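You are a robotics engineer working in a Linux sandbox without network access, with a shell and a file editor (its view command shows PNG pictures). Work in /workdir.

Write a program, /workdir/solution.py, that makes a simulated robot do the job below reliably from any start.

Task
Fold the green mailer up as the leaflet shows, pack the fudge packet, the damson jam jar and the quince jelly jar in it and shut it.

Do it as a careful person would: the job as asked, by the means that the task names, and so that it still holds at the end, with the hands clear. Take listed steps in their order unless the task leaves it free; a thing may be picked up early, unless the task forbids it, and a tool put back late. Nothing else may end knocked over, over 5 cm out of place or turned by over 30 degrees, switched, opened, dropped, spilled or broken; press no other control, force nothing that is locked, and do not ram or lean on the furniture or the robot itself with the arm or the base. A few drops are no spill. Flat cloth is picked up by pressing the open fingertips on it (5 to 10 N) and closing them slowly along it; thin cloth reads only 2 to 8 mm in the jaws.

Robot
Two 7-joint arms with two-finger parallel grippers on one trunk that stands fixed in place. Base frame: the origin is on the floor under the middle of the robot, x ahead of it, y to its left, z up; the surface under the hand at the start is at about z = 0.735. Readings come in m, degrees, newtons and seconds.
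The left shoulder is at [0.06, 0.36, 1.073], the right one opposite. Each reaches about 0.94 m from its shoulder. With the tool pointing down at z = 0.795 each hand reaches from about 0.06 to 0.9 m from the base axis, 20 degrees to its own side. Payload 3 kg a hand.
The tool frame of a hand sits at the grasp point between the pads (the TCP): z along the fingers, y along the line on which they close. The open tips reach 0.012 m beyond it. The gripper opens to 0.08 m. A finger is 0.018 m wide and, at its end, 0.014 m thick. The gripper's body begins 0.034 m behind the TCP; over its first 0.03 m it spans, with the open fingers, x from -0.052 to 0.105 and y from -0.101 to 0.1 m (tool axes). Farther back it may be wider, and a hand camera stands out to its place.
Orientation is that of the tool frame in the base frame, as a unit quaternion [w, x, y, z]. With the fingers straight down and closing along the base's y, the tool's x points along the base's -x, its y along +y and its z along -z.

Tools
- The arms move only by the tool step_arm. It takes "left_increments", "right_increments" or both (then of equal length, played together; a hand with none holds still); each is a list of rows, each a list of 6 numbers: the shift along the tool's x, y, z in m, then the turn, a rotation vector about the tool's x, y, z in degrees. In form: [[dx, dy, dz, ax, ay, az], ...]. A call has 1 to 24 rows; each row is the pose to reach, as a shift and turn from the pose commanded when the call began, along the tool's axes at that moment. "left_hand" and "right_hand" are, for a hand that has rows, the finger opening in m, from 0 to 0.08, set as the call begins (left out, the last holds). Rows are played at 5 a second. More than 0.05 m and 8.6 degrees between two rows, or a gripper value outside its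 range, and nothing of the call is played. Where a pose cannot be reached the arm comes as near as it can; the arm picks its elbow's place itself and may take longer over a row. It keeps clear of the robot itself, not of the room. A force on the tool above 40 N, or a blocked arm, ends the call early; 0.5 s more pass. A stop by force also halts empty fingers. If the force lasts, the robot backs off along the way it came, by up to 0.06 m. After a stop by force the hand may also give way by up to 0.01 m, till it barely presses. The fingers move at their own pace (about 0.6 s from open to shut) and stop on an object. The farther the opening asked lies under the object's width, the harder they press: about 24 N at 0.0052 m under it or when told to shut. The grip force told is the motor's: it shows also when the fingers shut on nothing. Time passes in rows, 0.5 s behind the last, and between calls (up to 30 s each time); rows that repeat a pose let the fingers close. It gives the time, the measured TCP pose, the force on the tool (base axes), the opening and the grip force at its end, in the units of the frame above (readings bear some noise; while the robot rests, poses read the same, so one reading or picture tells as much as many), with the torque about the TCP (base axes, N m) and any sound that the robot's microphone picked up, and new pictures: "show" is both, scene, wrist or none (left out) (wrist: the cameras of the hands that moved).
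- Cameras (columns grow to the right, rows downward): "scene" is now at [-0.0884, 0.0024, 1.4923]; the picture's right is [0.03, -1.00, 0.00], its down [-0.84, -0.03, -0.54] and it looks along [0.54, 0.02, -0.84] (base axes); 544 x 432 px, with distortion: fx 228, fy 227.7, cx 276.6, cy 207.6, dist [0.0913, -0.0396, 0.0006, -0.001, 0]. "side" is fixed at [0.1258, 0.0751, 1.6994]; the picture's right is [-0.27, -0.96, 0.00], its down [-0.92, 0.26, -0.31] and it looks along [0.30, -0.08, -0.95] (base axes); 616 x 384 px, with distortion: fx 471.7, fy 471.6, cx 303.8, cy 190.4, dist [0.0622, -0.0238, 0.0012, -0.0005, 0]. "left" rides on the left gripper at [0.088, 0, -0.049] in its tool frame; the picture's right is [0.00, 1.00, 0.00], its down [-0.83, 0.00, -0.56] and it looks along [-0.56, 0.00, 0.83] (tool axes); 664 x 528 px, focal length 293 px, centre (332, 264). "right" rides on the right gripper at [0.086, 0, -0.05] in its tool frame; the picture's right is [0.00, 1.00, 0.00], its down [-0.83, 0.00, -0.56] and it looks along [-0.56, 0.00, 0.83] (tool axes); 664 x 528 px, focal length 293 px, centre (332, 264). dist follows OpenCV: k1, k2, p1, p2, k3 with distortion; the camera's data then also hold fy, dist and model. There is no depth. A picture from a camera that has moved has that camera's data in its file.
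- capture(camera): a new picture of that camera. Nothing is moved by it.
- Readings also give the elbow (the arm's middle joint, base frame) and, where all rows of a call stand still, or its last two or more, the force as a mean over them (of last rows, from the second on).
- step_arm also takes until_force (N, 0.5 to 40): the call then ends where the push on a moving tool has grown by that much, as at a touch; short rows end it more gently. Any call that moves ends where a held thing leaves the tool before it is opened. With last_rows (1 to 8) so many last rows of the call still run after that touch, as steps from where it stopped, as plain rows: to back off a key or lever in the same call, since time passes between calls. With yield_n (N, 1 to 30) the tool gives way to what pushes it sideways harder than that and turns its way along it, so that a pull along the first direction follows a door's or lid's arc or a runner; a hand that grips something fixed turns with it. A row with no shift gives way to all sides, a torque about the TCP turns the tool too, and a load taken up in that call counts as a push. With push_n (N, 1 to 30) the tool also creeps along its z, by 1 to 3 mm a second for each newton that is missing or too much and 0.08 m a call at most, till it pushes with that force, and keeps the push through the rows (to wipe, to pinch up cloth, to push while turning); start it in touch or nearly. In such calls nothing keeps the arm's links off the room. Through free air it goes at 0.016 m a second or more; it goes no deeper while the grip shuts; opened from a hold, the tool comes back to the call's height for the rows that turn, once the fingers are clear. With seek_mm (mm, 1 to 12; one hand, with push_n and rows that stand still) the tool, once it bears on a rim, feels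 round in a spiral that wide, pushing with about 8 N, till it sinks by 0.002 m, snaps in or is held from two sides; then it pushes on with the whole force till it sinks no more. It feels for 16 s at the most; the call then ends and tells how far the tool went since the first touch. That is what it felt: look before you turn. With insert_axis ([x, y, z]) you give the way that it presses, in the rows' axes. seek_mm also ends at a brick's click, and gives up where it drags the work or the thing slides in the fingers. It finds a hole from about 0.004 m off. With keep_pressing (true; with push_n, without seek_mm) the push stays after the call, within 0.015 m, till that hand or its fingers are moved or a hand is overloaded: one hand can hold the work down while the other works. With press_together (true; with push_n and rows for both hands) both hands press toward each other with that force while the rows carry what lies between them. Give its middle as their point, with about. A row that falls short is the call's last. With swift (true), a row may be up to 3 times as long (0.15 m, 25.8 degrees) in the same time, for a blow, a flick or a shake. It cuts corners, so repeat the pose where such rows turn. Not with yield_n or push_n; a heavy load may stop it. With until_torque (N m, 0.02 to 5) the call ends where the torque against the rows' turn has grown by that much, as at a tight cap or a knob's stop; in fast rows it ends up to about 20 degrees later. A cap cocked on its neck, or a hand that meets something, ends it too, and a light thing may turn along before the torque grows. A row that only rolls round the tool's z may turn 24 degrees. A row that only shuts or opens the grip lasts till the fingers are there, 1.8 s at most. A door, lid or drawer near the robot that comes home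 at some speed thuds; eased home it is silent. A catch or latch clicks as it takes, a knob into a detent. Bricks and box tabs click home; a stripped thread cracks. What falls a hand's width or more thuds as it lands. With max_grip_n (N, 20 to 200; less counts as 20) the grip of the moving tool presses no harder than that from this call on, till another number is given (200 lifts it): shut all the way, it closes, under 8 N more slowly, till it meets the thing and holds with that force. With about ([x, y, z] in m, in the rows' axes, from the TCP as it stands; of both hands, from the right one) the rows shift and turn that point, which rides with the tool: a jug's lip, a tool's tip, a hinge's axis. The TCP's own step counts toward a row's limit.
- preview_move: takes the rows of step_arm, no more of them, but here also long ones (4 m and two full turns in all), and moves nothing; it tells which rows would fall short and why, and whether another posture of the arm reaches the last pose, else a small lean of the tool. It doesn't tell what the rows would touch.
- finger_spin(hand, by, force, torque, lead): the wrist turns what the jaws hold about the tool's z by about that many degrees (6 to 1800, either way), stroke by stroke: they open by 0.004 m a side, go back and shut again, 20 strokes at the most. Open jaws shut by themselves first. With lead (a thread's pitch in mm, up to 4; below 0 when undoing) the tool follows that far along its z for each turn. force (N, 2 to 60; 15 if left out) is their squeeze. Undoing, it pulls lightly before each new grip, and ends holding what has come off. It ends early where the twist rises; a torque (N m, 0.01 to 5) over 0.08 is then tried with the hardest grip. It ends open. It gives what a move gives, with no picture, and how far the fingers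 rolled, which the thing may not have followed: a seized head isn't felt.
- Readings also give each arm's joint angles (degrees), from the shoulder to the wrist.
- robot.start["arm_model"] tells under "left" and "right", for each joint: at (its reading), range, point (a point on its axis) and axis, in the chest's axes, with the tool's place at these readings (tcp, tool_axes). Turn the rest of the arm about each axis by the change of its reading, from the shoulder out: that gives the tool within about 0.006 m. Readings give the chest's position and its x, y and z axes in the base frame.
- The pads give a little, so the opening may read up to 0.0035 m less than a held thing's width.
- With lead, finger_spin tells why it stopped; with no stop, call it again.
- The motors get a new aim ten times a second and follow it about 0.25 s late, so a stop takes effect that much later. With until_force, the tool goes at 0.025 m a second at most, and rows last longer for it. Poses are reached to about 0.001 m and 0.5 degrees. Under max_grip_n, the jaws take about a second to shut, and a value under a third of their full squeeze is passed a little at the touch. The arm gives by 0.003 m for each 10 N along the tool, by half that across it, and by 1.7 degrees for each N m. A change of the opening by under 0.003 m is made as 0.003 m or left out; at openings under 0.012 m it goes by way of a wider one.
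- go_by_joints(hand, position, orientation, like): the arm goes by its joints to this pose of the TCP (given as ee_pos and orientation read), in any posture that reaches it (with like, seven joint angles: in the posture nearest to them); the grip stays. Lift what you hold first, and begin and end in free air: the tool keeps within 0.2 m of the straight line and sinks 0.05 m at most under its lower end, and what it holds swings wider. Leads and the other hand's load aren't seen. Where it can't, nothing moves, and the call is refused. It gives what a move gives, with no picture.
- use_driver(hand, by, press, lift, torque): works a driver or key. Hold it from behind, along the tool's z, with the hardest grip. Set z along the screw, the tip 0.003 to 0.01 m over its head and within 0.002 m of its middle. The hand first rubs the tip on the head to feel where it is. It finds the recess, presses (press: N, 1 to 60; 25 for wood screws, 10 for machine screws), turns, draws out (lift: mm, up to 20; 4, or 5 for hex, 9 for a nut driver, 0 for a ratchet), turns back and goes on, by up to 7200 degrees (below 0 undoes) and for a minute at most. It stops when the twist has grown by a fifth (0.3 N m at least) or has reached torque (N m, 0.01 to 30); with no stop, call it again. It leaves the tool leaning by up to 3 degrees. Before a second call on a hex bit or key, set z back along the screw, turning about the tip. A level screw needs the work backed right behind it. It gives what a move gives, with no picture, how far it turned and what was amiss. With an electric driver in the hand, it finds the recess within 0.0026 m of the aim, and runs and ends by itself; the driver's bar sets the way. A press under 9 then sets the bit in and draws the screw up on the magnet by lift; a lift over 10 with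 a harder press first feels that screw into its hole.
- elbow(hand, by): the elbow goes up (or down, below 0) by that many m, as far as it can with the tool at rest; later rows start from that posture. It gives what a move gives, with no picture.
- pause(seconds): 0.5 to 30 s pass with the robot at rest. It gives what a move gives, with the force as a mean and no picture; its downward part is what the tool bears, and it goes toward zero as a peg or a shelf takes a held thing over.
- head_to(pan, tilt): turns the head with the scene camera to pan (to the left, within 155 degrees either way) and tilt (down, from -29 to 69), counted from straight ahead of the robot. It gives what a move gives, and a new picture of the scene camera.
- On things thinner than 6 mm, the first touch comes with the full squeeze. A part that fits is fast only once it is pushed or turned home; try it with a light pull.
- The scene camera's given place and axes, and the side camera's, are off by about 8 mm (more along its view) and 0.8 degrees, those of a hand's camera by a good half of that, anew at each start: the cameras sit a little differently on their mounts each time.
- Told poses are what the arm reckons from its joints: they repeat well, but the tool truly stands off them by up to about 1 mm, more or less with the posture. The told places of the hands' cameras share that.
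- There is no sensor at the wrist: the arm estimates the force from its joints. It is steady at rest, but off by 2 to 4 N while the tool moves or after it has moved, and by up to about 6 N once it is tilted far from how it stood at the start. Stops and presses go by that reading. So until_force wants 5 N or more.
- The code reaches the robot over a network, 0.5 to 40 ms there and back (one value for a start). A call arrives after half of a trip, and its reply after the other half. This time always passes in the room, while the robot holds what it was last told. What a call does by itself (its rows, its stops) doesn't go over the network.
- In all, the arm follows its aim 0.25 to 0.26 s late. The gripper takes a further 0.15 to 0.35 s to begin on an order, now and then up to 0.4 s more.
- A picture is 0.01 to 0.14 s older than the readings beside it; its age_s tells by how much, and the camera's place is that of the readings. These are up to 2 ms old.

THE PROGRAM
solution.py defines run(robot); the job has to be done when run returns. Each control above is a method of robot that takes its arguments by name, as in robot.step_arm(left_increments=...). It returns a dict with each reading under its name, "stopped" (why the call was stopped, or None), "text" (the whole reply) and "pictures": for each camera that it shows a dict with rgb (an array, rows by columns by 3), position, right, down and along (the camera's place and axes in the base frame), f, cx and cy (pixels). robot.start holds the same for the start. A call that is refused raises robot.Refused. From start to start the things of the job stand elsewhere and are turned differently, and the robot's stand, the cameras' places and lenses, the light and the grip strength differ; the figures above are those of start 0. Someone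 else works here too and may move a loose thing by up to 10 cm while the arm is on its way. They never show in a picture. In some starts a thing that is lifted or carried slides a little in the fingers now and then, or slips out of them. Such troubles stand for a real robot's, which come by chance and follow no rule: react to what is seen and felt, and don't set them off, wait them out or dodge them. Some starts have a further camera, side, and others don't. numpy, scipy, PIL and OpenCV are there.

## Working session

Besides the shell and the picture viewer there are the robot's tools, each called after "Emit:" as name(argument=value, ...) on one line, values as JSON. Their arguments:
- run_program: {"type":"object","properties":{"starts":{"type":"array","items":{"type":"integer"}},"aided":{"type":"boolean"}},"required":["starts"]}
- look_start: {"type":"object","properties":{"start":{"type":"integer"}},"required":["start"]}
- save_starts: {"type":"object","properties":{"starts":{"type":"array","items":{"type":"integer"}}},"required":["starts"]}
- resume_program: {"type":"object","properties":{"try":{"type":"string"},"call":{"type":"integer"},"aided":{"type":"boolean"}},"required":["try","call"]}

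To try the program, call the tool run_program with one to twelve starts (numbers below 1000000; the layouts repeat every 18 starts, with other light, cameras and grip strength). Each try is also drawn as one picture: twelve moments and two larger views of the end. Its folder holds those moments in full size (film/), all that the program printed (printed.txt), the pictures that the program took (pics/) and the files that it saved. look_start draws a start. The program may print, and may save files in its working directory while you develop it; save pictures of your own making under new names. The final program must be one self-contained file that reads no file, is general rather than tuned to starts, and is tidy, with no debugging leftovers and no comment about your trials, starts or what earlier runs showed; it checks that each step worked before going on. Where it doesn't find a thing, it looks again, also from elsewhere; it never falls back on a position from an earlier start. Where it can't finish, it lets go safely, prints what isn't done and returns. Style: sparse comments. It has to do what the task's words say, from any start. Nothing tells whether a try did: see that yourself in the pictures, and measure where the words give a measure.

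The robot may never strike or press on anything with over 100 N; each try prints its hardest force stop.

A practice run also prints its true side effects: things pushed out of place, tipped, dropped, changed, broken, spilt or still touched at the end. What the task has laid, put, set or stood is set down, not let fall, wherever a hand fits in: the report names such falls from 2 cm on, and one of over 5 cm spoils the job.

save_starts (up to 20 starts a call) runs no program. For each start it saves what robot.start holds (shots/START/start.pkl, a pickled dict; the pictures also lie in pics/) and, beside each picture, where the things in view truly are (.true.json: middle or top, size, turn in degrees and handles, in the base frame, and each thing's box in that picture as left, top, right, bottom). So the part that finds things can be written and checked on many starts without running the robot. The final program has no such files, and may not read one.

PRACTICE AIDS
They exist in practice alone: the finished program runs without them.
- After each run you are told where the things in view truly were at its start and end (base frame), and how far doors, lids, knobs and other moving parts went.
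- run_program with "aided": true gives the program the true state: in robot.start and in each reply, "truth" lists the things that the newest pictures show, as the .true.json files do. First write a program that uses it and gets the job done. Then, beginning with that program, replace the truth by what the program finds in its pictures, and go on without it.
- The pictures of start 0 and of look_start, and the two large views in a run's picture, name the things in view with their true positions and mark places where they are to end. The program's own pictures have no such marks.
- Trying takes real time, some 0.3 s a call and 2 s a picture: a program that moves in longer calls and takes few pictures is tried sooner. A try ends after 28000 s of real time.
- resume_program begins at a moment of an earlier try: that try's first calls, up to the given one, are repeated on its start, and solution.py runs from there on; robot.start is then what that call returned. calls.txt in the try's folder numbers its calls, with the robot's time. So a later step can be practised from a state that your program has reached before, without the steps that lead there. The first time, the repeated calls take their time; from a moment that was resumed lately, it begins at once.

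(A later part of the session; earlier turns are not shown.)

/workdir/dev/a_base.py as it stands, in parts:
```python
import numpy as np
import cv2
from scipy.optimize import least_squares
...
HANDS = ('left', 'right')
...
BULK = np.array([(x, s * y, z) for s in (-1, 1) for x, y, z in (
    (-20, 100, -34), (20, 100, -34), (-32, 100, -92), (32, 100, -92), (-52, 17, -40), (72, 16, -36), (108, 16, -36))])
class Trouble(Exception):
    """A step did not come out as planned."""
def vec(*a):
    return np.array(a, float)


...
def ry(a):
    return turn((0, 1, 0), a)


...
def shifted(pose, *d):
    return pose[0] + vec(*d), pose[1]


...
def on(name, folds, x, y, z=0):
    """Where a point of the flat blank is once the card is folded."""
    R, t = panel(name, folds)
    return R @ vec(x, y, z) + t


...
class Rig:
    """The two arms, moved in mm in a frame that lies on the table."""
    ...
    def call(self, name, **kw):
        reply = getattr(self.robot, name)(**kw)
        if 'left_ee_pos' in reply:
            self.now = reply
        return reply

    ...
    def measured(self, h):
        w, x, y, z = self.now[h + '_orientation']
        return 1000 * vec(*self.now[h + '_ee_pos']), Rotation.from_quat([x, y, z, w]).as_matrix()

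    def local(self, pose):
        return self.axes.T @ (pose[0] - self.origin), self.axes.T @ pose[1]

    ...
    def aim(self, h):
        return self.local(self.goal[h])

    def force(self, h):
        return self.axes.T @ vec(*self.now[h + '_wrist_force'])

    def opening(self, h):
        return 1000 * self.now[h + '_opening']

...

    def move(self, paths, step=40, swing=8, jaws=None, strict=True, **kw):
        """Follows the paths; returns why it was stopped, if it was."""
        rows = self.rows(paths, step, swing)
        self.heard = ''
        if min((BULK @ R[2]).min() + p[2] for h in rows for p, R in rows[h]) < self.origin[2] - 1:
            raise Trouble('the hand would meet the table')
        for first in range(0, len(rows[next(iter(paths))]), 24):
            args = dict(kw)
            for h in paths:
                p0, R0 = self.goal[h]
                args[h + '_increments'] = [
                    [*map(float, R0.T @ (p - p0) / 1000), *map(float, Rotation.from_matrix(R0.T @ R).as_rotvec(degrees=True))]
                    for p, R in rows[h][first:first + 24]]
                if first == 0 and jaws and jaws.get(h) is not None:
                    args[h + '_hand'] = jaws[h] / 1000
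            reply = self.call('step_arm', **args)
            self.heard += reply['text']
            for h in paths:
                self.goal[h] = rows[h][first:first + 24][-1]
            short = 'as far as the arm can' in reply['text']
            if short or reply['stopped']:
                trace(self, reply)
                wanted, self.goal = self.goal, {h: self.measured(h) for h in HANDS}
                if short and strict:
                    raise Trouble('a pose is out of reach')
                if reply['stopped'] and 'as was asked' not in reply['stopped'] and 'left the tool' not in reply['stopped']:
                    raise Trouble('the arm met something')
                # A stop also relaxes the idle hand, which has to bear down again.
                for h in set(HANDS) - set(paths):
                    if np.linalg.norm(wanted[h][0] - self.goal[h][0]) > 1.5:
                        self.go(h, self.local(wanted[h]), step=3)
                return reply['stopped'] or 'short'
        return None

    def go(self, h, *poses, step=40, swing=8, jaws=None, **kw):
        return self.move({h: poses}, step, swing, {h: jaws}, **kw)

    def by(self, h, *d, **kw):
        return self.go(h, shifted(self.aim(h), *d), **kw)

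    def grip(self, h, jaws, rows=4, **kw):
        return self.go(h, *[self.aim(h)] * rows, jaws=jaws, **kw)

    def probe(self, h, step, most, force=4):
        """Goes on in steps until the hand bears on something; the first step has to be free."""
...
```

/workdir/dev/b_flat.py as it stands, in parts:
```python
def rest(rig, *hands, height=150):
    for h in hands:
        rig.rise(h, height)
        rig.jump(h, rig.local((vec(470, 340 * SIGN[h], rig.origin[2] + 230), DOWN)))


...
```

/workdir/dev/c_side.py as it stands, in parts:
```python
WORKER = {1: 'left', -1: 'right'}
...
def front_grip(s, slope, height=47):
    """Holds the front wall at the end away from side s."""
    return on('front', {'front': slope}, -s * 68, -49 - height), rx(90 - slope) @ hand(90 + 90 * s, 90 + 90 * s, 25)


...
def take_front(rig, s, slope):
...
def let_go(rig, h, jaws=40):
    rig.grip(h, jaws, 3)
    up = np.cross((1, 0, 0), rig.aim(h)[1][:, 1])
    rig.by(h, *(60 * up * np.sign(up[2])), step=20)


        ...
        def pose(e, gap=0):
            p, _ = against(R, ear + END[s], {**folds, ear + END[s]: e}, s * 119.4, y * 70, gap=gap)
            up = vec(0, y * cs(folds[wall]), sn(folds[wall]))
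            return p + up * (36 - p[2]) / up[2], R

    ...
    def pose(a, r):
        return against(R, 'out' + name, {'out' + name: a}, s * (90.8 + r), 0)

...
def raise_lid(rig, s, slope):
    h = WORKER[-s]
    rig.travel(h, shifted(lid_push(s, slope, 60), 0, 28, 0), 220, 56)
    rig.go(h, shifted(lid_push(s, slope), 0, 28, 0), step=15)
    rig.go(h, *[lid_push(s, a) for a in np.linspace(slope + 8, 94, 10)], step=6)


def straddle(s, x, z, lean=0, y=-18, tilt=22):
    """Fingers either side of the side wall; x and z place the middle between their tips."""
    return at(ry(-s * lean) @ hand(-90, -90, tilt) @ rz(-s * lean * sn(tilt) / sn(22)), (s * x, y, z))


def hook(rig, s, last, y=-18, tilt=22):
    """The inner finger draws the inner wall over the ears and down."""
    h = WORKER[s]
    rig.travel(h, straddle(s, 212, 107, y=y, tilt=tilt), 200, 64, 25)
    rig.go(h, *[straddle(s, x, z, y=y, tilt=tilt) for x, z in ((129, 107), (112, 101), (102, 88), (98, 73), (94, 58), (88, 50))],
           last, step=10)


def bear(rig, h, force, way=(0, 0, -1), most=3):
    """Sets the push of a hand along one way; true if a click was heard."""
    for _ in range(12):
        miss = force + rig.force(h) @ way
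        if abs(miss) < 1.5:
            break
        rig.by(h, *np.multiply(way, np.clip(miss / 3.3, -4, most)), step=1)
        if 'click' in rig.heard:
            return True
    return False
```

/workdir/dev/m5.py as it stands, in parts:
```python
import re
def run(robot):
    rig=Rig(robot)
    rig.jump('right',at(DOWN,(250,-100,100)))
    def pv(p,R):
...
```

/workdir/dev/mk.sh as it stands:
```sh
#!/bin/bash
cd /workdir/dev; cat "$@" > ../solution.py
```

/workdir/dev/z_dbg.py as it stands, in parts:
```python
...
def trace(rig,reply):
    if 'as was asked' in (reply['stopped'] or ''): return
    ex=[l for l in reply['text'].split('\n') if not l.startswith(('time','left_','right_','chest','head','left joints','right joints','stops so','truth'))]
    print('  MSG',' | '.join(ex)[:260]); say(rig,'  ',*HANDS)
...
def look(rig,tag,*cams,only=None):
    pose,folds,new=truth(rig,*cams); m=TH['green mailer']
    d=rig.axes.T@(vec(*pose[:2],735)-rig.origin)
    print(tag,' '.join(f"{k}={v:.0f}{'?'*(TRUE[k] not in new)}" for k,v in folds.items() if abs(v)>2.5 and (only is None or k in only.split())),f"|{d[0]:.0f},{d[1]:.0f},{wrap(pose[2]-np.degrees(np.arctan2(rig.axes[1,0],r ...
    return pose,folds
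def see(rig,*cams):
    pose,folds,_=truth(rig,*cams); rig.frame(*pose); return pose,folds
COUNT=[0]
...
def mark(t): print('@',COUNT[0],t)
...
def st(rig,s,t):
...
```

```bash
cd /workdir/runs; for r in 074 081; do echo "== $r"; cut -c1-170 ${r}_start4/printed.txt | head -14;  sed -n '/^def run/,$p' ${r}_start4/solution.py; done
```

```text
== 074
over front=90 back=51 outL=86 topL=65 inL=76 |-1,0,0.1 
 r p=[-87 -23 53] F=[0 0 3] o=64 q=[  8  34  22 117  -7  53 -140]
   probe -0.6   probe -0.1   probe 1.7   probe 1.8   probe 6.9   probe 8.7   probe 13.7
 r p=[-87 -23 43] F=[ 0 4 18] o=63 q=[  8  35  22 118  -8  50 -141]
 l p=[ 68 -49 48] F=[-1 -1 1] o=3 q=[ -1 33 32 133 33  9 -96]
palm front=89 back=52 outL=87 topL=62 inL=85 |-1,-0,0.6 
@ 224 palm
free front=88 back=50 outL=87 topL=61 inL=86 |-1,0,0.6 
 r p=[-86 -23 43] F=[ 2 -4 13] o=64 q=[  8  35  22 118  -7  50 -140]
@ 231 free
lid front=88 back=90 lid=6 outL=88 topL=60 inL=87 |-1,0,0.6 
 r p=[-86 -23 43] F=[ 2 -4 14] o=64 q=[  8  35  22 118  -7  50 -140]
 l p=[ 96 13 136] F=[-1 3 3] o=56 q=[ 34  8  -5 145  84  35 -135]
@ 242 lid
def run(robot):
    rig=Rig(robot); COUNT[0]=203; s=-1; A,B=WORKER[s],WORKER[-s]; _,f=see(rig,"left","scene")
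    rig.go(B,front_grip(s,90),step=3)
    hook(rig,s); rig.probe(A,(0,0,-2),12,12); print(); say(rig,'',A,B); look(rig,'palm','left','right','scene',only=ONLY); mark('palm')
    rig.grip(B,20); rig.by(A,0,3,0,step=1)
    let_go(rig,B,26); _,f=look(rig,'free','left','right','scene',only=ONLY); say(rig,'',A); mark('free')
    rest(rig,B)
    raise_lid(rig,s,f['back']); look(rig,'lid','left','right','scene',only=ONLY); say(rig,'',A,B); mark('lid')
    rig.grip(A,9.5,6); look(rig,'clamp','left','right','scene',only=ONLY); say(rig,gf(rig,A),A); mark('clamp')
    z=(rig.aim(A)[0]-straddle(s,88,0,5)[0])[2]
    for dz,lean in ((-2,3),(-4,1),(-6,0),(-8,0),(-10,0),(-12,0)):
        rig.go(A,straddle(s,87.4,z+dz,lean,-15),step=2,swing=2); look(rig,f'{dz}','left','right','scene',only=ONLY); say(rig,gf(rig,A),A)
        if rig.force(A)[2]>29: break
== 081
a3.3 f90 b90 l6 o88.8 t75.4 tab=67.91,5.0 g=0.1 op25.7 [-84. -20.  40.] [ 1. -2. 22.] [-0.46 -0.2  -0.1 ] box0,-0,-0.2 
square f82 b91 l5 o88.9 t75.6 tab=68.86,4.6 g=0.5 op25.9 [-86. -20.  41.] [ 2. -2. 21.] [-0.28  0.15 -0.06] box0,-1,-0.5 
B off f82 b91 l1 o88.9 t75.6 tab=68.75,4.7 g=0.3 op25.9 [-86. -19.  41.] [ 2. -1. 21.] [-0.34  0.13  0.02] box-0,-0,-0.5 
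P f82 b91 l1 o88.9 t75.6 tab=68.54,4.7 g=0.4 op25.9 [-86. -19.  41.] [ 1. -0. 21.] [-0.36  0.06  0.01] box-0,0,-0.3 
@ 264 P
[-86.60295215 -19.39745047  37.94704092]
def run(robot):
    rig=Rig(robot); COUNT[0]=242; s=-1; A,B=WORKER[s],WORKER[-s]; _,f=see(rig,"left","right","scene")
    rig.by(A,0,3,-2,step=2)
    rig.grip(A,26,5)
    p,R=rig.aim(A); piv=vec(-11,-49,64)
    def un(a,dz=0): Q=ry(s*a); rig.go(A,(piv+Q@(p-piv)+vec(-1.5,0,dz),Q@R),step=1,swing=1); st(rig,s,f'a{a}')
    un(3.3)
    p=rig.aim(A)[0]; R0=straddle(s,0,0)[1]
    rig.go(A,(p+vec(-1,0,1),R0),step=1,swing=1); st(rig,s,'square')
    rig.by(B,0,25,0,step=5); st(rig,s,'B off')
    rig.by(B,60,30,60); rest(rig,B); st(rig,s,'P')
    mark('P'); print(rig.aim(A)[0])
```

```bash
cd /workdir/dev; cat > m7.py <<'E'
def run(robot):
    rig=Rig(robot); COUNT[0]=242; s=-1; A,B=WORKER[s],WORKER[-s]; _,f=see(rig,"left","right","scene")
    S=lambda t: st(rig,s,t)
    rig.grip(A,0); rig.grip(A,0); S('shut')
    p=rig.pose(A)[0]; print(p)
    rig.go(A,straddle(s,87.4,31.5,0,-14),step=1.5,swing=1.5); S('square')
    rig.by(B,0,25,0,step=5); rig.by(B,60,30,60); rest(rig,B); S('B off'); mark('clamped')
    rig.grip(A,9,8); rig.goal[A]=rig.measured(A); S('light')
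    bear(rig,A,33); S('33')
E
./mk.sh a_base.py z_dbg.py b_flat.py c_side.py m7.py
```

```text
(no output)
```

Emit:
resume_program(try="074_start4", call=242, aided=true)

```text
start 4: the program ran to its end; ended at 424 s after 28 calls; force stops 0; side effects: treat fudge broken; treat box left side is still touched; treat box left inner is still touched; treat box left roll is still touched; picture: runs/104_start4/film.png
truly, at the start (base frame, m): green mailer middle [0.458, 0.042, 0.736], turned 40.0 degrees; fudge packet middle [0.344, -0.242, 0.744], turned 117.0 degrees; green mailer inside top [0.455, 0.046, 0.738], turned 40.0 degrees; damson jam jar middle [0.414, 0.286, 0.755], turned -87.0 degrees; quince jelly jar middle [0.563, 0.285, 0.755], turned -8.0 degrees; green mailer left front ear middle [0.424, -0.088, 0.736], turned to -0.0 degrees (shut 90.0, open 0.0); green mailer left outer wall middle [0.363, -0.036, 0.736], turned to -0.0 degrees (shut 90.0, open 0.0); green mailer left wall top middle [0.336, -0.058, 0.736], turned to -0.0 degrees (shut 90.0, open 0.0); green mailer left inner wall middle [0.31, -0.079, 0.736], turned to -0.0 degrees (shut 90.0, open 0.0); green mailer front wall middle [0.509, -0.019, 0.736], turned to 0.0 degrees (shut 90.0, open 0.0); green mailer right inner wall middle [0.605, 0.164, 0.736], turned to -0.0 degrees (shut 90.0, open 0.0); green mailer left back ear middle [0.324, 0.034, 0.736], turned to 0.0 degrees (shut 90.0, open 0.0); green mailer right wall top middle [0.579, 0.143, 0.736], turned to -0.0 degrees (shut 90.0, open 0.0); green mailer right lid wing middle [0.435, 0.23, 0.736], turned to 0.0 degrees (shut 90.0, open 0.0); green mailer right back ear middle [0.491, 0.173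, 0.736], turned to 0.0 degrees (shut 90.0, open 0.0); green mailer back wall middle [0.406, 0.105, 0.736], turned to -0.0 degrees (shut 90.0, open 0.0)
truly, at the end (base frame, m): green mailer middle [0.461, -0.002, 0.737], turned 92.0 degrees; fudge packet middle [0.42, -0.44, 0.744], turned -180.0 degrees; green mailer inside top [0.457, -0.002, 0.738], turned 92.0 degrees; damson jam jar middle [0.381, 0.47, 0.755], turned -87.0 degrees; quince jelly jar middle [0.5, 0.47, 0.755], turned -8.0 degrees; green mailer left front ear middle [0.5, -0.088, 0.771], turned to 90.0 degrees (shut 90.0, open 0.0); green mailer left inner wall middle [0.464, -0.086, 0.772], turned to 120.0 degrees (shut 90.0, open 0.0); green mailer left outer wall middle [0.464, -0.092, 0.768], turned to 90.4 degrees (shut 90.0, open 0.0); green mailer left wall top middle [0.464, -0.089, 0.801], turned to 58.4 degrees (shut 90.0, open 0.0); green mailer left back ear middle [0.429, -0.09, 0.771], turned to 89.9 degrees (shut 90.0, open 0.0); green mailer front wall middle [0.518, 0.0, 0.767], turned to 75.6 degrees (shut 90.0, open 0.0); green mailer back wall middle [0.405, -0.004, 0.767], turned to 76.5 degrees (shut 90.0, open 0.0); green mailer left lid wing middle [0.39, -0.107, 0.844], turned to 0.4 degrees (shut 90.0, open 0.0); green mailer lid middle [0.387, -0.004, 0.844], turned to 0.3 degrees (shut 90.0, open 0.0); green mailer right front ear middle [0.494, 0.088, 0.771], turned to 87.2 degrees (shut 90.0, open 0.0); green mailer right back ear middle [0.423, 0.089, 0.771], turned to 78.6 degrees (shut 90.0, open 0.0)
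truly, parts that move: green mailer left front ear turns from 90 (shut) to 0 (open) degrees: -0 at the start, -0 to 156.1 on the way, 90 at the end; green mailer left outer wall turns from 90 (shut) to 0 (open) degrees: -0 at the start, -0.3 to 112.2 on the way, 90.4 at the end; green mailer left wall top turns from 90 (shut) to 0 (open) degrees: -0 at the start, -0.1 to 65 on the way, 58.4 at the end; green mailer left inner wall turns from 90 (shut) to 0 (open) degrees: -0 at the start, -0 to 120.3 on the way, 120 at the end; green mailer front wall turns from 90 (shut) to 0 (open) degrees: 0 at the start, -14.4 to 104.9 on the way, 75.6 at the end; green mailer right inner wall turns from 90 (shut) to 0 (open) degrees: -0 at the start, -0 to 7.4 on the way, 1.1 at the end; green mailer left back ear turns from 90 (shut) to 0 (open) degrees: 0 at the start, 0 to 135.8 on the way, 89.9 at the end; green mailer right wall top turns from 90 (shut) to 0 (open) degrees: -0 at the start, -0.1 to 8.2 on the way, 0.1 at the end
shut f90 b90 l4 o90.4 t62.9 tab=84.56,3.7 g=35.7 op10.7 [-86. -22.  43.] [ 2. -2. 14.] [-0.13 -0.61  0.01] box2,-1,-1.1 T1 
[-85.76434937 -21.99463401  43.        ]
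square f90 b89 l5 o90.4 t60.7 tab=84.57,3.9 g=35.4 op8.9 [-87. -19.  43.] [ 3. -4. 15.] [-0.09  0.18 -0.34] box1,2,-1.2 T2 
B off f89 b91 l1 o90.4 t60.5 tab=84.47,3.9 g=35.9 op8.9 [-88. -18.  43.] [ 2. -3. 13.] [-0.1   0.03 -0.01] box-0,4,-0.0 T1 
@ 260 clamped
light f75 b76 l0 o90.4 t58.5 tab=83.47,4.1 g=5.1 op9.6 [-88. -18.  43.] [ 1. -0.  1.] [0.13 0.21 0.02] box-1,5,0.3 T0 
33 f76 b76 l0 o90.4 t58.4 tab=83.25,4.1 g=6.1 op9.8 [-88. -18.  41.] [-3.  5. 32.] [-0.41 -0.03 -0.09] box-0,6,0.1 T0
```

```bash
cd /workdir/runs; tail -n +15 074_start4/printed.txt | cut -c1-170; for r in 075 076 077 078; do echo "== $r"; cut -c1-150 ${r}_start4/printed.txt | head -12; done
```

```text
clamp front=89 back=90 lid=4 outL=90 topL=63 inL=117 |1,-0,0.1 t1
g=14.8 r p=[-87 -23 43] F=[ 1 -4 14] o=11 q=[  8  35  22 118  -7  50 -140]
@ 246 clamp
-2 front=87 back=92 lid=4 outL=90 topL=64 inL=116 |1,-2,-1.6 
g=3.7 r p=[-87 -22 41] F=[ 1 -4 14] o=10 q=[  6  35  24 119  -7  49 -144]
  MSG stopped in row 2 (right hand): the held thing left the tool; the commanded pose is now the measured one
  l p=[ 96 12 136] F=[0 1 2] o=56 q=[ 34  8  -5 144  84  35 -135]
  r p=[-87 -23 41] F=[ 1 -1 3] o=10 q=[  5  35  24 119  -7  48 -146]
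-4 front=79 back=91 lid=3 outL=90 topL=64 inL=116 |1,-4,-3.0 
g=1.9 r p=[-87 -23 41] F=[ 1 -1 3] o=10 q=[  5  35  24 119  -7  48 -146]
-6 front=79 back=90 lid=3 outL=90 topL=66 inL=114 |2,-4,-3.1 
g=3.9 r p=[-87 -23 41] F=[-3 2 26] o=10 q=[  4  35  25 119  -7  47 -148]
-8 front=79 back=90 outL=90 topL=67 inL=112 |2,-4,-3.1 
g=4.6 r p=[-87 -23 40] F=[-4 4 31] o=10 q=[  4  35  25 120  -7  47 -148]
== 075
again front=90 lid=6 outL=88 topL=60 inL=87 back=90 |0,0,0.0 t1
g=0.4 M=[-0.16 -0.87 -0.21] r p=[-85 -21 42] F=[ 3 -4 18] o=64 q=[  8  35  22 119  -7  49 -140]
clamp front=91 lid=4 outL=90 topL=64 inL=116 back=90 |2,-1,-0.4 t1
g=36.3 M=[-0.32 -0.65 -0.11] r p=[-86 -21 42] F=[ 2 -1 18] o=11 q=[  8  35  23 119  -7  49 -141]
a1.5 front=91 lid=4 outL=90 topL=64 inL=116 back=91 |3,-1,-1.3 
g=35.8 M=[-0.46 -0.28 0.26] r p=[-85 -20 42] F=[ 4 1 22] o=10 q=[  7  35  23 119  -7  48 -142]
a3 front=91 lid=3 outL=90 topL=64 inL=116 back=91 |3,-2,-1.6 
g=36.0 M=[-0.52 -0.06 0.27] r p=[-85 -20 42] F=[ 3 2 28] o=10 q=[  6  35  24 119  -7  48 -143]
a4.5 front=91 outL=90 topL=64 inL=116 back=91 |4,-4,-2.8 
g=36.1 M=[0.38 0.06 0.53] r p=[-85 -20 41] F=[ 3 1 34] o=10 q=[  6  35  24 120  -6  47 -144]
down front=91 outL=90 topL=64 inL=115 back=91 |4,-4,-3.1 
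g=36.4 M=[-0.06 -0.05 0.37] r p=[-85 -20 42] F=[ 3 3 37] o=9 q=[  5  35  24 120  -6  47 -144]
== 076
again front=89 lid=6 outL=88 topL=60 inL=87 back=91 |0,0,-0.0 
   g=0.5 My=-0.98 [-85. -21.  42.] [ 2. -4. 21.] 64
half front=89 lid=6 outL=89 topL=60 inL=106 back=91 |0,0,-0.1 
   g=1.0 My=-0.98 [-85. -21.  42.] [ 3. -4. 20.] 26
a1.5 front=90 lid=6 outL=89 topL=64 inL=102 back=91 |-0,0,-0.1 
   g=0.3 My=-0.50 [-85. -21.  41.] [ 2. -4. 23.] 26
a2.5 front=90 lid=6 outL=89 topL=70 inL=95 back=91 |-0,0,-0.2 
   g=0.3 My=-0.20 [-85. -21.  41.] [ 4. -4. 24.] 26
a3.5 front=89 lid=6 outL=89 topL=76 inL=89 back=91 |0,0,-0.4 
   g=0.0 My=0.16 [-84. -21.  40.] [ 4. -2. 27.] 26
@ 265 down
j18 front=89 lid=6 outL=90 topL=78 inL=91 back=92 |0,-0,-0.6 
== 077
a3.5 front=89 lid=6 outL=89 topL=76 inL=89 back=92 |0,0,-0.4 
   g=0.0 My=0.23 [-84. -21.  40.] [ 6. -2. 27.] 26
@ 251 down
  MSG stopped in row 1 (right hand): the force on the tool passed its limit at 47 N (the readings are from after the stop); the commanded pose is now 
  l p=[ 97 11 136] F=[0 1 2] o=56 q=[ 34  8  -5 144  84  35 -135]
  r p=[-86 -22 41] F=[1 1 4] o=10 q=[  6  35  24 120  -7  46 -143]
Traceback (most recent call last):
  File "solution.py", line 531, in run
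== 078
a2.3 front=90 lid=6 outL=89 topL=69 inL=97 back=91 |0,0,-0.3 
   tab=68.81,5.50 g=0.1 My=-0.28 [-85. -21.  41.] [ 4. -5. 24.] 25.7 
@ 251 down
j12.5 front=91 lid=4 outL=90 topL=70 inL=106 back=91 |1,-2,-1.4 
   tab=79.90,3.07 g=6.8 My=-0.35 [-85. -21.  41.] [ 3. -4. 24.] 13.6 
a3.3 front=90 lid=4 outL=90 topL=70 inL=106 back=92 |1,-2,-1.5 
   tab=79.89,3.08 g=6.9 My=0.16 [-86. -21.  41.] [ 0. -2. 29.] 13.6 
  MSG stopped in row 1 (right hand): the force on the tool passed its limit at 51 N (the readings are from after the stop); the commanded pose is now 
  l p=[ 97 11 136] F=[0 0 1] o=56 q=[ 34  8  -5 144  84  35 -135]
  r p=[-86 -22 41] F=[-1 1 4] o=9 q=[  6  35  24 120  -6  47 -143]
Traceback (most recent call last):
```

```bash
cd /workdir/dev; cat > m7.py <<'E'
def run(robot):
    rig=Rig(robot); COUNT[0]=242; s=-1; A,B=WORKER[s],WORKER[-s]; _,f=see(rig,"left","right","scene")
    S=lambda t: st(rig,s,t)
    rig.by(A,0,3,-2,step=2)
    rig.grip(A,26,5)
    p,R=rig.aim(A); piv=vec(-11,-49,64); Q=ry(s*3.3)
    rig.go(A,(piv+Q@(p-piv)+vec(-1.5,0,0),Q@R),step=1,swing=1); S('unlean')
    bear(rig,A,9); S('9')
    rig.grip(A,0,6,max_grip_n=20); rig.grip(A,0); S('shut')
    p=rig.aim(A)[0]
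    rig.go(A,(p+vec(-1,3,0),straddle(s,0,0)[1]),step=1,swing=1); S('square'); mark('clamped')
    bear(rig,A,30); S('30')
    bear(rig,A,6); S('6')
    rig.go(A,*[shifted(rig.aim(A),0,0,-5)]*8,jaws=9); S('light')
    print(rig.aim(A)[0],rig.pose(A)[0])
E
./mk.sh a_base.py z_dbg.py b_flat.py c_side.py m7.py
```

```text
(no output)
```

Emit:
resume_program(try="074_start4", call=242, aided=true)

```text
start 4: the program ran to its end; ended at 429 s after 41 calls; force stops 0; side effects: treat fudge broken; treat box right dust is still touched; treat box left side is still touched; treat box left inner is still touched; treat box left roll is still touched; picture: runs/105_start4/film.png
truly, at the start (base frame, m): green mailer middle [0.458, 0.042, 0.736], turned 40.0 degrees; fudge packet middle [0.344, -0.242, 0.744], turned 117.0 degrees; green mailer inside top [0.455, 0.046, 0.738], turned 40.0 degrees; damson jam jar middle [0.414, 0.286, 0.755], turned -87.0 degrees; quince jelly jar middle [0.563, 0.285, 0.755], turned -8.0 degrees; green mailer left front ear middle [0.424, -0.088, 0.736], turned to -0.0 degrees (shut 90.0, open 0.0); green mailer left outer wall middle [0.363, -0.036, 0.736], turned to -0.0 degrees (shut 90.0, open 0.0); green mailer left wall top middle [0.336, -0.058, 0.736], turned to -0.0 degrees (shut 90.0, open 0.0); green mailer left inner wall middle [0.31, -0.079, 0.736], turned to -0.0 degrees (shut 90.0, open 0.0); green mailer front wall middle [0.509, -0.019, 0.736], turned to 0.0 degrees (shut 90.0, open 0.0); green mailer right inner wall middle [0.605, 0.164, 0.736], turned to -0.0 degrees (shut 90.0, open 0.0); green mailer left back ear middle [0.324, 0.034, 0.736], turned to 0.0 degrees (shut 90.0, open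 0.0); green mailer right wall top middle [0.579, 0.143, 0.736], turned to -0.0 degrees (shut 90.0, open 0.0); green mailer right lid wing middle [0.435, 0.23, 0.736], turned to 0.0 degrees (shut 90.0, open 0.0); green mailer right back ear middle [0.491, 0.173, 0.736], turned to 0.0 degrees (shut 90.0, open 0.0); green mailer back wall middle [0.406, 0.105, 0.736], turned to -0.0 degrees (shut 90.0, open 0.0)
truly, at the end (base frame, m): green mailer middle [0.464, 0.0, 0.737], turned 90.0 degrees; fudge packet middle [0.42, -0.44, 0.744], turned -180.0 degrees; damson jam jar middle [0.381, 0.47, 0.755], turned -87.0 degrees; quince jelly jar middle [0.5, 0.47, 0.755], turned -8.0 degrees; green mailer left front ear middle [0.498, -0.088, 0.77], turned to 89.9 degrees (shut 90.0, open 0.0); green mailer left inner wall middle [0.465, -0.085, 0.771], turned to 109.7 degrees (shut 90.0, open 0.0); green mailer left outer wall middle [0.465, -0.091, 0.769], turned to 90.3 degrees (shut 90.0, open 0.0); green mailer left wall top middle [0.465, -0.087, 0.801], turned to 70.4 degrees (shut 90.0, open 0.0); green mailer right lid wing middle [0.425, 0.102, 0.847], turned to 4.2 degrees (shut 90.0, open 0.0); green mailer right inner wall middle [0.465, 0.143, 0.823], turned to 1.1 degrees (shut 90.0, open 0.0); green mailer right wall top middle [0.465, 0.125, 0.793], turned to 0.1 degrees (shut 90.0, open 0.0); green mailer front wall middle [0.519, 0.0, 0.767], turned to 80.3 degrees (shut 90.0, open 0.0); green mailer left lid wing middle [0.424, -0.103, 0.847], turned to 0.1 degrees (shut 90.0, open 0.0); green mailer lid middle [0.424, 0.0, 0.847], turned to 6.4 degrees (shut 90.0, open 0.0); green mailer right outer wall middle [0.464, 0.107, 0.764], turned to 58.3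 degrees (shut 90.0, open 0.0); green mailer tuck flap middle [0.434, 0.0, 0.922], turned to 0.1 degrees (shut 90.0, open 0.0)
truly, parts that move: green mailer left front ear turns from 90 (shut) to 0 (open) degrees: -0 at the start, -0 to 90 on the way, 89.9 at the end; green mailer left outer wall turns from 90 (shut) to 0 (open) degrees: -0 at the start, -0 to 90.4 on the way, 90.3 at the end; green mailer left wall top turns from 90 (shut) to 0 (open) degrees: -0 at the start, -0 to 75.4 on the way, 70.4 at the end; green mailer left inner wall turns from 90 (shut) to 0 (open) degrees: -0 at the start, -0 to 110.6 on the way, 109.7 at the end; green mailer front wall turns from 90 (shut) to 0 (open) degrees: 0 at the start, 0 to 90.8 on the way, 80.3 at the end; green mailer right inner wall turns from 90 (shut) to 0 (open) degrees: -0 at the start, -0 to 1.1 on the way, 1.1 at the end; green mailer left back ear turns from 90 (shut) to 0 (open) degrees: 0 at the start, 0 to 89.4 on the way, 89.4 at the end; green mailer right wall top turns from 90 (shut) to 0 (open) degrees: -0 at the start, -0 to 0.1 on the way, 0.1 at the end
unlean f90 b90 l6 o88.8 t75.4 tab=68.01,4.9 g=0.0 op25.7 [-84. -20.  40.] [ 1. -3. 21.] [-0.29 -0.3  -0.08] box0,-0,-0.3 T0 
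9 f90 b91 l6 o88.8 t73.7 tab=67.86,5.2 g=0.2 op25.7 [-86. -18.  41.] [ 1. -3. 10.] [-0.01 -0.2  -0.02] box-1,0,-1.4 T0 
shut f91 b91? l2 o90.4 t70.3 tab=84.44,2.9 g=18.5 op9.9 [-87. -18.  41.] [-3. -1. 12.] [-0.06 -0.08  0.13] box2,-3,-3.9 T0 
square f84 b91? l6 o90.3 t69.4 tab=84.48,3.0 g=23.3 op9.3 [-88. -16.  42.] [ 1. -5. 10.] [ 0.1   0.17 -0.47] box1,2,-1.9 T1 
@ 267 clamped
30 f83 b91? l6 o90.4 t70.0 tab=84.56,2.9 g=22.8 op9.3 [-87. -16.  41.] [ 0.  0. 29.] [-0.05  0.23 -0.43] box1,2,-1.8 T0 
6 f82 b91? l6 o90.3 t70.1 tab=84.45,2.9 g=23.0 op9.3 [-87. -16.  41.] [ 1. -6.  7.] [-0.06  0.08 -0.43] box1,2,-1.9 T1 
light f80 b91? l6 o90.3 t70.4 tab=84.55,2.9 g=35.8 op9.3 [-87. -16.  41.] [ 1. -0. 22.] [-0.1   0.18 -0.57] box1,2,-1.6 T0 
[-86.60295215 -16.39745047  38.40158638] [-87.43850471 -15.63787025  41.3       ]
```

```bash
cd /workdir/dev; cat >> c_side.py <<'E'
def trap_ears(rig, s, back):
    """Rolls the first side over while the front and back walls stand, so that it keeps both up."""
    h, other = WORKER[s], WORKER[-s]
    rig.go(other, front_grip(s, 90), step=3)
    hook(rig, s, straddle(s, 88, 42, 5))
    rig.probe(h, (0, 0, -2), 12, 12); print(); st(rig,s,'palm')
    rig.grip(other, 20)
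    rig.by(h, 0, 3, 0, step=1)
    let_go(rig, other, 26)
    rest(rig, other)
    raise_lid(rig, s, back); st(rig,s,'lid')
    rig.by(h, 0, 3, -2, step=2)
    rig.grip(h, 26, 5)
    (p, R), Q, palm = rig.aim(h), ry(3.3 * s), vec(11 * s, -49, 64)
    p = palm + Q @ (p - palm) + vec(1.5 * s, 0, 0)
    rig.go(h, (p, Q @ R), (p + vec(s, 0, 1), straddle(s, 0, 0)[1]), step=1, swing=1)
    rig.by(other, 0, 25, 0, step=5)
    rig.by(other, -60 * s, 30, 60)
    rest(rig, other); st(rig,s,'P')


def latch(rig, s):
    """The jaws sweep the tab over its slot and then hold it there lightly while the palm presses it home."""
    h = WORKER[s]
    for _ in range(3):
        rig.grip(h, 0, 6); st(rig,s,'shut')
        if rig.opening(h) < 10.5:
            rig.grip(h, 9, 8)
            rig.goal[h] = rig.measured(h); st(rig,s,'light')
            if bear(rig, h, 34):
                return
            st(rig,s,'34')
        rig.grip(h, 18, 6)
        rig.goal[h] = rig.measured(h)
        if bear(rig, h, 34):
            return
        st(rig,s,'34 open')
        rig.go(h, shifted(rig.pose(h), 0, 0, 3), step=2)
    raise Trouble('the tab did not click into its slot')
E
cat > m7.py <<'E'
def run(robot):
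    rig=Rig(robot); COUNT[0]=203; s=-1; A,B=WORKER[s],WORKER[-s]; _,f=see(rig,"left","scene")
    S=lambda t: st(rig,s,t)
    trap_ears(rig,s,f['back']); mark('P')
    take_front(rig,s,82); rig.go(B,front_grip(s,89),step=3); S('anchored'); mark('anchored')
    bear(rig,A,9); rig.grip(A,17); S('17')
    z=rig.pose(A)[0][2]-straddle(s,0,0)[0][2]; print(z)
    rig.go(A,straddle(s,87.4,z+2.5,0,-15),straddle(s,87.4,z-2.5,0,0,10),step=2,swing=2); S('moved'); mark('moved')
    latch(rig,s); S('latched'); mark('latched')
    rig.grip(A,50); rig.by(A,0,-20,75,step=15); rest(rig,A); look(rig,'one','left','right','scene'); mark('one')
E
./mk.sh a_base.py z_dbg.py b_flat.py c_side.py m7.py
```

```text
(no output)
```

Emit:
resume_program(try="066_start4", call=203, aided=true)

```text
start 4: the program crashed; ended at 452 s after 86 calls; force stops 1, the hardest at 41 N; side effects: treat fudge broken; treat box front is still touched; picture: runs/106_start4/film.png
truly, at the start (base frame, m): green mailer middle [0.458, 0.042, 0.736], turned 40.0 degrees; fudge packet middle [0.344, -0.242, 0.744], turned 117.0 degrees; green mailer inside top [0.455, 0.046, 0.738], turned 40.0 degrees; damson jam jar middle [0.414, 0.286, 0.755], turned -87.0 degrees; quince jelly jar middle [0.563, 0.285, 0.755], turned -8.0 degrees; green mailer left front ear middle [0.424, -0.088, 0.736], turned to -0.0 degrees (shut 90.0, open 0.0); green mailer left outer wall middle [0.363, -0.036, 0.736], turned to -0.0 degrees (shut 90.0, open 0.0); green mailer left wall top middle [0.336, -0.058, 0.736], turned to -0.0 degrees (shut 90.0, open 0.0); green mailer left inner wall middle [0.31, -0.079, 0.736], turned to -0.0 degrees (shut 90.0, open 0.0); green mailer front wall middle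 [0.509, -0.019, 0.736], turned to 0.0 degrees (shut 90.0, open 0.0); green mailer right inner wall middle [0.605, 0.164, 0.736], turned to -0.0 degrees (shut 90.0, open 0.0); green mailer left back ear middle [0.324, 0.034, 0.736], turned to 0.0 degrees (shut 90.0, open 0.0); green mailer right wall top middle [0.579, 0.143, 0.736], turned to -0.0 degrees (shut 90.0, open 0.0); green mailer right lid wing middle [0.435, 0.23, 0.736], turned to 0.0 degrees (shut 90.0, open 0.0); green mailer right back ear middle [0.491, 0.173, 0.736], turned to 0.0 degrees (shut 90.0, open 0.0); green mailer back wall middle [0.406, 0.105, 0.736], turned to -0.0 degrees (shut 90.0, open 0.0)
truly, at the end (base frame, m): green mailer middle [0.467, -0.001, 0.737], turned 91.0 degrees; fudge packet middle [0.42, -0.44, 0.744], turned -180.0 degrees; green mailer inside top [0.463, -0.001, 0.738], turned 91.0 degrees; damson jam jar middle [0.381, 0.47, 0.755], turned -87.0 degrees; quince jelly jar middle [0.5, 0.47, 0.755], turned -8.0 degrees; green mailer left front ear middle [0.498, -0.088, 0.767], turned to 89.4 degrees (shut 90.0, open 0.0); green mailer left inner wall middle [0.469, -0.085, 0.77], turned to 96.3 degrees (shut 90.0, open 0.0); green mailer left outer wall middle [0.47, -0.092, 0.769], turned to 89.6 degrees (shut 90.0, open 0.0); green mailer right front ear middle [0.494, 0.089, 0.767], turned to 83.9 degrees (shut 90.0, open 0.0); green mailer left wall top middle [0.47, -0.089, 0.8], turned to 83.0 degrees (shut 90.0, open 0.0); green mailer left back ear middle [0.44, -0.089, 0.768], turned to 89.4 degrees (shut 90.0, open 0.0); green mailer right outer wall middle [0.465, 0.112, 0.759], turned to 45.0 degrees (shut 90.0, open 0.0); green mailer front wall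 middle [0.517, 0.0, 0.768], turned to 88.5 degrees (shut 90.0, open 0.0); green mailer right back ear middle [0.436, 0.089, 0.768], turned to 81.6 degrees (shut 90.0, open 0.0); green mailer right wall top middle [0.465, 0.137, 0.784], turned to 0.2 degrees (shut 90.0, open 0.0); green mailer right inner wall middle [0.465, 0.16, 0.808], turned to 1.1 degrees (shut 90.0, open 0.0)
truly, parts that move: green mailer left front ear turns from 90 (shut) to 0 (open) degrees: -0 at the start, -0 to 93.6 on the way, 89.4 at the end; green mailer left outer wall turns from 90 (shut) to 0 (open) degrees: -0 at the start, -0 to 90.2 on the way, 89.6 at the end; green mailer left wall top turns from 90 (shut) to 0 (open) degrees: -0 at the start, -0 to 90.5 on the way, 83 at the end; green mailer left inner wall turns from 90 (shut) to 0 (open) degrees: -0 at the start, -0 to 111.6 on the way, 96.3 at the end; green mailer front wall turns from 90 (shut) to 0 (open) degrees: 0 at the start, 0 to 90.3 on the way, 88.5 at the end; green mailer right inner wall turns from 90 (shut) to 0 (open) degrees: -0 at the start, -0 to 1.1 on the way, 1.1 at the end; green mailer left back ear turns from 90 (shut) to 0 (open) degrees: 0 at the start, 0 to 89.7 on the way, 89.4 at the end; green mailer right wall top turns from 90 (shut) to 0 (open) degrees: -0 at the start, -0 to 0.2 on the way, 0.2 at the end
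ored f88 b91 l1 o88.8 t76.0 tab=67.14,5.1 g=0.7 op25.7 [-87. -20.  40.] [ 3. -1. 21.] [-0.23  0.15  0.12] box-2,0,0.1 T0 
@ 256 anchored
17 f88 b84 l1 o89.0 t86.5 tab=68.52,3.3 g=16.8 op19.5 [-86. -18.  40.] [ 4.  1. 12.] [0.13 0.01 0.38] box-3,1,-0.3 T0 
28.195638588828423
  MSG stopped in row 6 (right hand): the held thing left the tool; the commanded pose is now the measured one
  l p=[ 69 -50 49] F=[-1 1 2] o=3 q=[  1  32  30 132  38  12 -100]
  r p=[-89 -16 42] F=[3 0 2] o=17 q=[  4  34  25 122  -7  45 -147]
moved f88 b79 l1 o90.0 t70.4 tab=77.32,3.3 g=0.9 op17.3 [-89. -16.  42.] [3. 0. 2.] [0.15 0.27 0.14] box-1,0,-0.2 T0 stopped in row 6 (right hand): the held thing left the tool; the commanded pose is now the measured one
@ 269 moved
shut f88 b79 l1 o90.0 t68.4 tab=84.53,3.1 g=36.4 op9.1 [-89. -16.  42.] [ 0. -1.  1.] [ 0.15  0.22 -0.09] box-1,1,-0.3 T0 
light f88 b79 l1 o90.0 t69.4 tab=84.48,3.0 g=3.1 op9.3 [-89. -17.  42.] [ 2. -1.  0.] [0.21 0.21 0.06] box-1,1,-0.4 T0 
34 f88 b80 l1 o90.0 t79.5 tab=83.38,1.9 g=6.0 op10.1 [-88. -19.  39.] [-3.  7. 34.] [-0.57  0.32  0.24] box-1,0,-0.1 T0 
  MSG heard: click | stopped in row 3 (right hand): the force on the tool passed its limit at 41 N (the readings are from after the stop); the commanded pose is now the measured one
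  l p=[ 69 -50 48] F=[ 0 -1 1] o=3 q=[  1  32  30 132  38  12 -100]
  r p=[-87 -20 38] F=[ 0 -4 0] o=18 q=[  4  34  25 123  -8  42 -147]
Traceback (most recent call last):
  File "solution.py", line 592, in run
    latch(rig,s); S('latched'); mark('latched')
    ~~~~~^^^^^^^
  File "solution.py", line 579, in latch
    if bear(rig, h, 34):
       ~~~~^^^^^^^^^^^^
  File "solution.py", line 539, in bear
    rig.by(h, *np.multiply(way, np.clip(miss / 3.3, -4, most)), step=1)
    ~~~~~~^^^^^^^^^^^^^^^^^^^^^^^^^^^^^^^^^^^^^^^^^^^^^^^^^^^^^^^^^^^^^
  File "solution.py", line 192, in by
    return self.go(h, shifted(self.aim(h), *d), **kw)
           ~~~~~~~^^^^^^^^^^^^^^^^^^^^^^^^^^^^^^^^^^^
  File "solution.py", line 189, in go
    return self.move({h: poses}, step, swing, {h: jaws}, **kw)
           ~~~~~~~~~^^^^^^^^^^^^^^^^^^^^^^^^^^^^^^^^^^^^^^^^^^
  File "solution.py", line 180, in move
    raise Trouble('the arm met something')
<run_path>.Trouble: the arm met something
```

```bash
cd /workdir/dev; python - <<'E'
s=open('a_base.py').read()
a=s.index('    def move('); b=s.index('    def go(')
s=s[:a]+'''    def move(self, paths, step=40, swing=8, jaws=None, strict=True, **kw):
        """Follows the paths. Unless strict, a stop or a pose out of reach only ends the move."""
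        rows, jaws = self.rows(paths, step, swing), jaws or {}
        self.heard = ''
        if min((BULK @ R[2]).min() + p[2] for h in rows for p, R in rows[h]) < self.origin[2] - 1:
            raise Trouble('the hand would meet the table')
        args = {h + '_hand': jaws[h] / 1000 for h in jaws if jaws[h] is not None}
        for _ in range(40):
            for h in paths:
                p0, R0 = self.goal[h]
                args[h + '_increments'] = [
                    [*map(float, R0.T @ (p - p0) / 1000), *map(float, Rotation.from_matrix(R0.T @ R).as_rotvec(degrees=True))]
                    for p, R in rows[h][:24]]
            reply = self.call('step_arm', **args, **kw)
            self.heard += reply['text']
            stop, short = reply['stopped'], 'as far as the arm can' in reply['text']
            if not stop and not short:
                self.goal.update({h: rows[h][:24][-1] for h in paths})
                rows, args = {h: rows[h][24:] for h in paths}, {}
                if not any(rows.values()):
                    return True
                continue
            trace(self, reply)
            wanted, self.goal = self.goal, {h: self.measured(h) for h in HANDS}
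            # A stop also relaxes the idle hand, which has to bear down again.
            for h in set(HANDS) - set(paths):
                if np.linalg.norm(wanted[h][0] - self.goal[h][0]) > 1.5:
                    self.go(h, self.local(wanted[h]), step=3)
            if not strict:
                return False
            if short or 'left the tool' not in stop:
                raise Trouble('a pose is out of reach' if short else 'the arm met something')
            # Card that gives way between the jaws is taken for a lost load, so the move goes on.
            done = int(re.search(r'row (\\d+)', stop + reply['text']).group(1)) - 1
            rows = self.rows({h: [*map(self.local, rows[h][done:])] for h in paths}, step, swing)
        raise Trouble('the arm keeps being stopped')

'''+s[b:]
s=s.replace('import numpy as np\n','import re\n\nimport numpy as np\n',1)
open('a_base.py','w').write(s)
c=open('c_side.py').read()
a=c.index('def bear'); b=c.index('def trap_ears')
c=c[:a]+'''def bear(rig, h, force):
    """Sets the downward push of a hand; true if a click was heard."""
    for _ in range(12):
        miss = force - rig.force(h)[2]
        if abs(miss) < 1.5:
            break
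        moved = rig.by(h, 0, 0, -np.clip(miss / 3.3, -4, 2.5), step=1, strict=False)
        if 'click' in rig.heard:
            return True
        if not moved and 'limit' in rig.heard:
            break
    return False


'''+c[b:]
open('c_side.py','w').write(c)
E
cat > m7.py <<'E'
def run(robot):
    rig=Rig(robot); COUNT[0]=256; s=-1; A,B=WORKER[s],WORKER[-s]; _,f=see(rig,"left","right","scene")
    S=lambda t: st(rig,s,t)
    bear(rig,A,9); rig.grip(A,20); S('20')
    z=rig.pose(A)[0][2]-straddle(s,0,0)[0][2]; print(z)
    rig.go(A,straddle(s,87.4,z+2.5,0,-15),step=2,jaws=17); S('up')
    rig.go(A,straddle(s,87.4,z-2,0,0,10),step=2,swing=2); S('moved'); mark('moved')
    latch(rig,s); S('latched'); mark('latched')
    rig.grip(A,50); rig.by(A,0,-20,75,step=15); rest(rig,A); _,f=look(rig,'one','left','right','scene'); mark('one')
    s=1; A,B=B,A
    take_front(rig,s,f['front']); rig.go(B,front_grip(s,89),step=3); let_go(rig,A); rest(rig,A);  _,f=see(rig,"left","right","scene"); mark('handed')
    hook(rig,s,straddle(s,87.4,27,0,0,10),0,10); S('hooked'); mark('hooked')
    latch(rig,s); S('latched'); mark('latched')
    rig.grip(A,50); rig.by(A,0,-20,75,step=15); rest(rig,A); let_go(rig,B); rest(rig,B); look(rig,'two','left','right','scene'); mark('two')
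E
./mk.sh a_base.py z_dbg.py b_flat.py c_side.py m7.py
```

```text
(no output)
```

Emit:
resume_program(try="106_start4", call=256, aided=true)

```text
start 4: the program crashed; ended at 537 s after 129 calls; force stops 4, the hardest at 58 N; side effects: treat fudge broken; treat box front is still touched; treat box right inner is still touched; picture: runs/107_start4/film.png
truly, at the start (base frame, m): green mailer middle [0.458, 0.042, 0.736], turned 40.0 degrees; fudge packet middle [0.344, -0.242, 0.744], turned 117.0 degrees; green mailer inside top [0.455, 0.046, 0.738], turned 40.0 degrees; damson jam jar middle [0.414, 0.286, 0.755], turned -87.0 degrees; quince jelly jar middle [0.563, 0.285, 0.755], turned -8.0 degrees; green mailer left front ear middle [0.424, -0.088, 0.736], turned to -0.0 degrees (shut 90.0, open 0.0); green mailer left outer wall middle [0.363, -0.036, 0.736], turned to -0.0 degrees (shut 90.0, open 0.0); green mailer left wall top middle [0.336, -0.058, 0.736], turned to -0.0 degrees (shut 90.0, open 0.0); green mailer left inner wall middle [0.31, -0.079, 0.736], turned to -0.0 degrees (shut 90.0, open 0.0); green mailer front wall middle [0.509, -0.019, 0.736], turned to 0.0 degrees (shut 90.0, open 0.0); green mailer right inner wall middle [0.605, 0.164, 0.736], turned to -0.0 degrees (shut 90.0, open 0.0); green mailer left back ear middle [0.324, 0.034, 0.736], turned to 0.0 degrees (shut 90.0, open 0.0); green mailer right wall top middle [0.579, 0.143, 0.736], turned to -0.0 degrees (shut 90.0, open 0.0); green mailer right lid wing middle [0.435, 0.23, 0.736], turned to 0.0 degrees (shut 90.0, open 0.0); green mailer right back ear middle [0.491, 0.173, 0.736], turned to 0.0 degrees (shut 90.0, open 0.0);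 green mailer back wall middle [0.406, 0.105, 0.736], turned to -0.0 degrees (shut 90.0, open 0.0)
truly, at the end (base frame, m): green mailer middle [0.466, -0.004, 0.736], turned 91.0 degrees; fudge packet middle [0.42, -0.44, 0.744], turned -180.0 degrees; green mailer inside top [0.462, -0.004, 0.738], turned 91.0 degrees; damson jam jar middle [0.381, 0.47, 0.755], turned -87.0 degrees; quince jelly jar middle [0.5, 0.47, 0.755], turned -8.0 degrees; green mailer right inner wall middle [0.464, 0.071, 0.796], turned to 101.9 degrees (shut 90.0, open 0.0); green mailer right wall top middle [0.464, 0.1, 0.801], turned to 17.3 degrees (shut 90.0, open 0.0); green mailer left front ear middle [0.496, -0.091, 0.767], turned to 89.4 degrees (shut 90.0, open 0.0); green mailer right outer wall middle [0.464, 0.094, 0.767], turned to 77.2 degrees (shut 90.0, open 0.0); green mailer right front ear middle [0.493, 0.084, 0.767], turned to 89.5 degrees (shut 90.0, open 0.0); green mailer right back ear middle [0.437, 0.083, 0.767], turned to 88.4 degrees (shut 90.0, open 0.0); green mailer left inner wall middle [0.468, -0.088, 0.769], turned to 94.4 degrees (shut 90.0, open 0.0); green mailer left wall top middle [0.468, -0.092, 0.8], turned to 84.9 degrees (shut 90.0, open 0.0); green mailer left outer wall middle [0.468, -0.095, 0.768], turned to 89.6 degrees (shut 90.0, open 0.0); green mailer front wall middle [0.516, -0.003, 0.768], turned to 88.3 degrees (shut 90.0, open 0.0); green mailer right lid wing middle [0.412, 0.097, 0.846], turned to -1.4 degrees (shut 90.0, open 0.0)
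truly, parts that move: green mailer left front ear turns from 90 (shut) to 0 (open) degrees: -0 at the start, -0 to 93.6 on the way, 89.4 at the end; green mailer left outer wall turns from 90 (shut) to 0 (open) degrees: -0 at the start, -0 to 90.4 on the way, 89.6 at the end; green mailer left wall top turns from 90 (shut) to 0 (open) degrees: -0 at the start, -0 to 90.4 on the way, 84.9 at the end; green mailer left inner wall turns from 90 (shut) to 0 (open) degrees: -0 at the start, -0 to 114 on the way, 94.4 at the end; green mailer front wall turns from 90 (shut) to 0 (open) degrees: 0 at the start, 0 to 90.3 on the way, 88.3 at the end; green mailer right inner wall turns from 90 (shut) to 0 (open) degrees: -0 at the start, -0 to 101.9 on the way, 101.9 at the end; green mailer left back ear turns from 90 (shut) to 0 (open) degrees: 0 at the start, 0 to 92.5 on the way, 89.4 at the end; green mailer right wall top turns from 90 (shut) to 0 (open) degrees: -0 at the start, -0 to 17.3 on the way, 17.3 at the end
ss of base, trunk or arm so far: 48 N
light f88 b80 lnan o90.0 t77.6 tab=84.54,2.1 g=35.8 op9.3 [-84. -15.  34.] [-5.  1. 25.] [ 0.71  0.35 -0.16] box4,-0,-0.5 T0 the right forearm leant on something, up to 6 N | hardest press of base, trunk or arm so far: 48 N
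  MSG the right forearm leant on something, up to 10 N | hardest press of base, trunk or arm so far: 48 N | stopped in row 2 (right hand): the force on the tool passed its limit at 44 N (the readings are from after the stop); the commanded pose is now the measured o
  l p=[ 74 -53 48] F=[ 3 -1 2] o=3 q=[  1  32  30 131  38  13 -100]
  r p=[-83 -16 34] F=[-1 1 2] o=9 q=[ 10  30  19 132 -18  24 -136]
latched f88 b82 lnan o89.8 t80.1 tab=84.49,1.8 g=36.2 CLICK op9.3 [-85. -16.  34.] [-9. 12. 31.] [-0.57  0.34 -0.08] box3,-1,-0.2 T0 the right forearm leant on something, up to 4 N | heard: click | hardest press of base, trunk or arm so far: 48 N
@ 360 latched
one front=88 back=87 fearL=89 bearL=90? outL=90? topL=80? inL=95 fearR=84 bearR=84 outR=49 |-1,-0,0.4 
@ 367 one
@ 381 handed
  MSG hardest press of base, trunk or arm so far: 48 N | stopped in row 20 (left hand): the force on the tool passed its limit at 58 N (the readings are from after the stop); the commanded pose is now the measured one
  l p=[86 -3 69] F=[ 0 -1 2] o=64 q=[ 14  23  18 134  -1  31 -147]
  r p=[-66 -51 50] F=[ 2 -1 4] o=3 q=[  5  31  26 130  41  15 -104]
Traceback (most recent call last):
  File "solution.py", line 602, in run
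    hook(rig,s,straddle(s,87.4,27,0,0,10),0,10); S('hooked'); mark('hooked')
    ~~~~^^^^^^^^^^^^^^^^^^^^^^^^^^^^^^^^^^^^^^^
  File "solution.py", line 534, in hook
    rig.go(h, *[straddle(s, x, z, y=y, tilt=tilt) for x, z in ((129, 107), (112, 101), (102, 88), (98, 73), (94, 58), (88, 50))],
    ~~~~~~^^^^^^^^^^^^^^^^^^^^^^^^^^^^^^^^^^^^^^^^^^^^^^^^^^^^^^^^^^^^^^^^^^^^^^^^^^^^^^^^^^^^^^^^^^^^^^^^^^^^^^^^^^^^^^^^^^^^^^^
  File "solution.py", line 194, in go
    return self.move({h: poses}, step, swing, {h: jaws}, **kw)
           ~~~~~~~~~^^^^^^^^^^^^^^^^^^^^^^^^^^^^^^^^^^^^^^^^^^
  File "solution.py", line 187, in move
    raise Trouble('a pose is out of reach' if short else 'the arm met something')
<run_path>.Trouble: the arm met something
```

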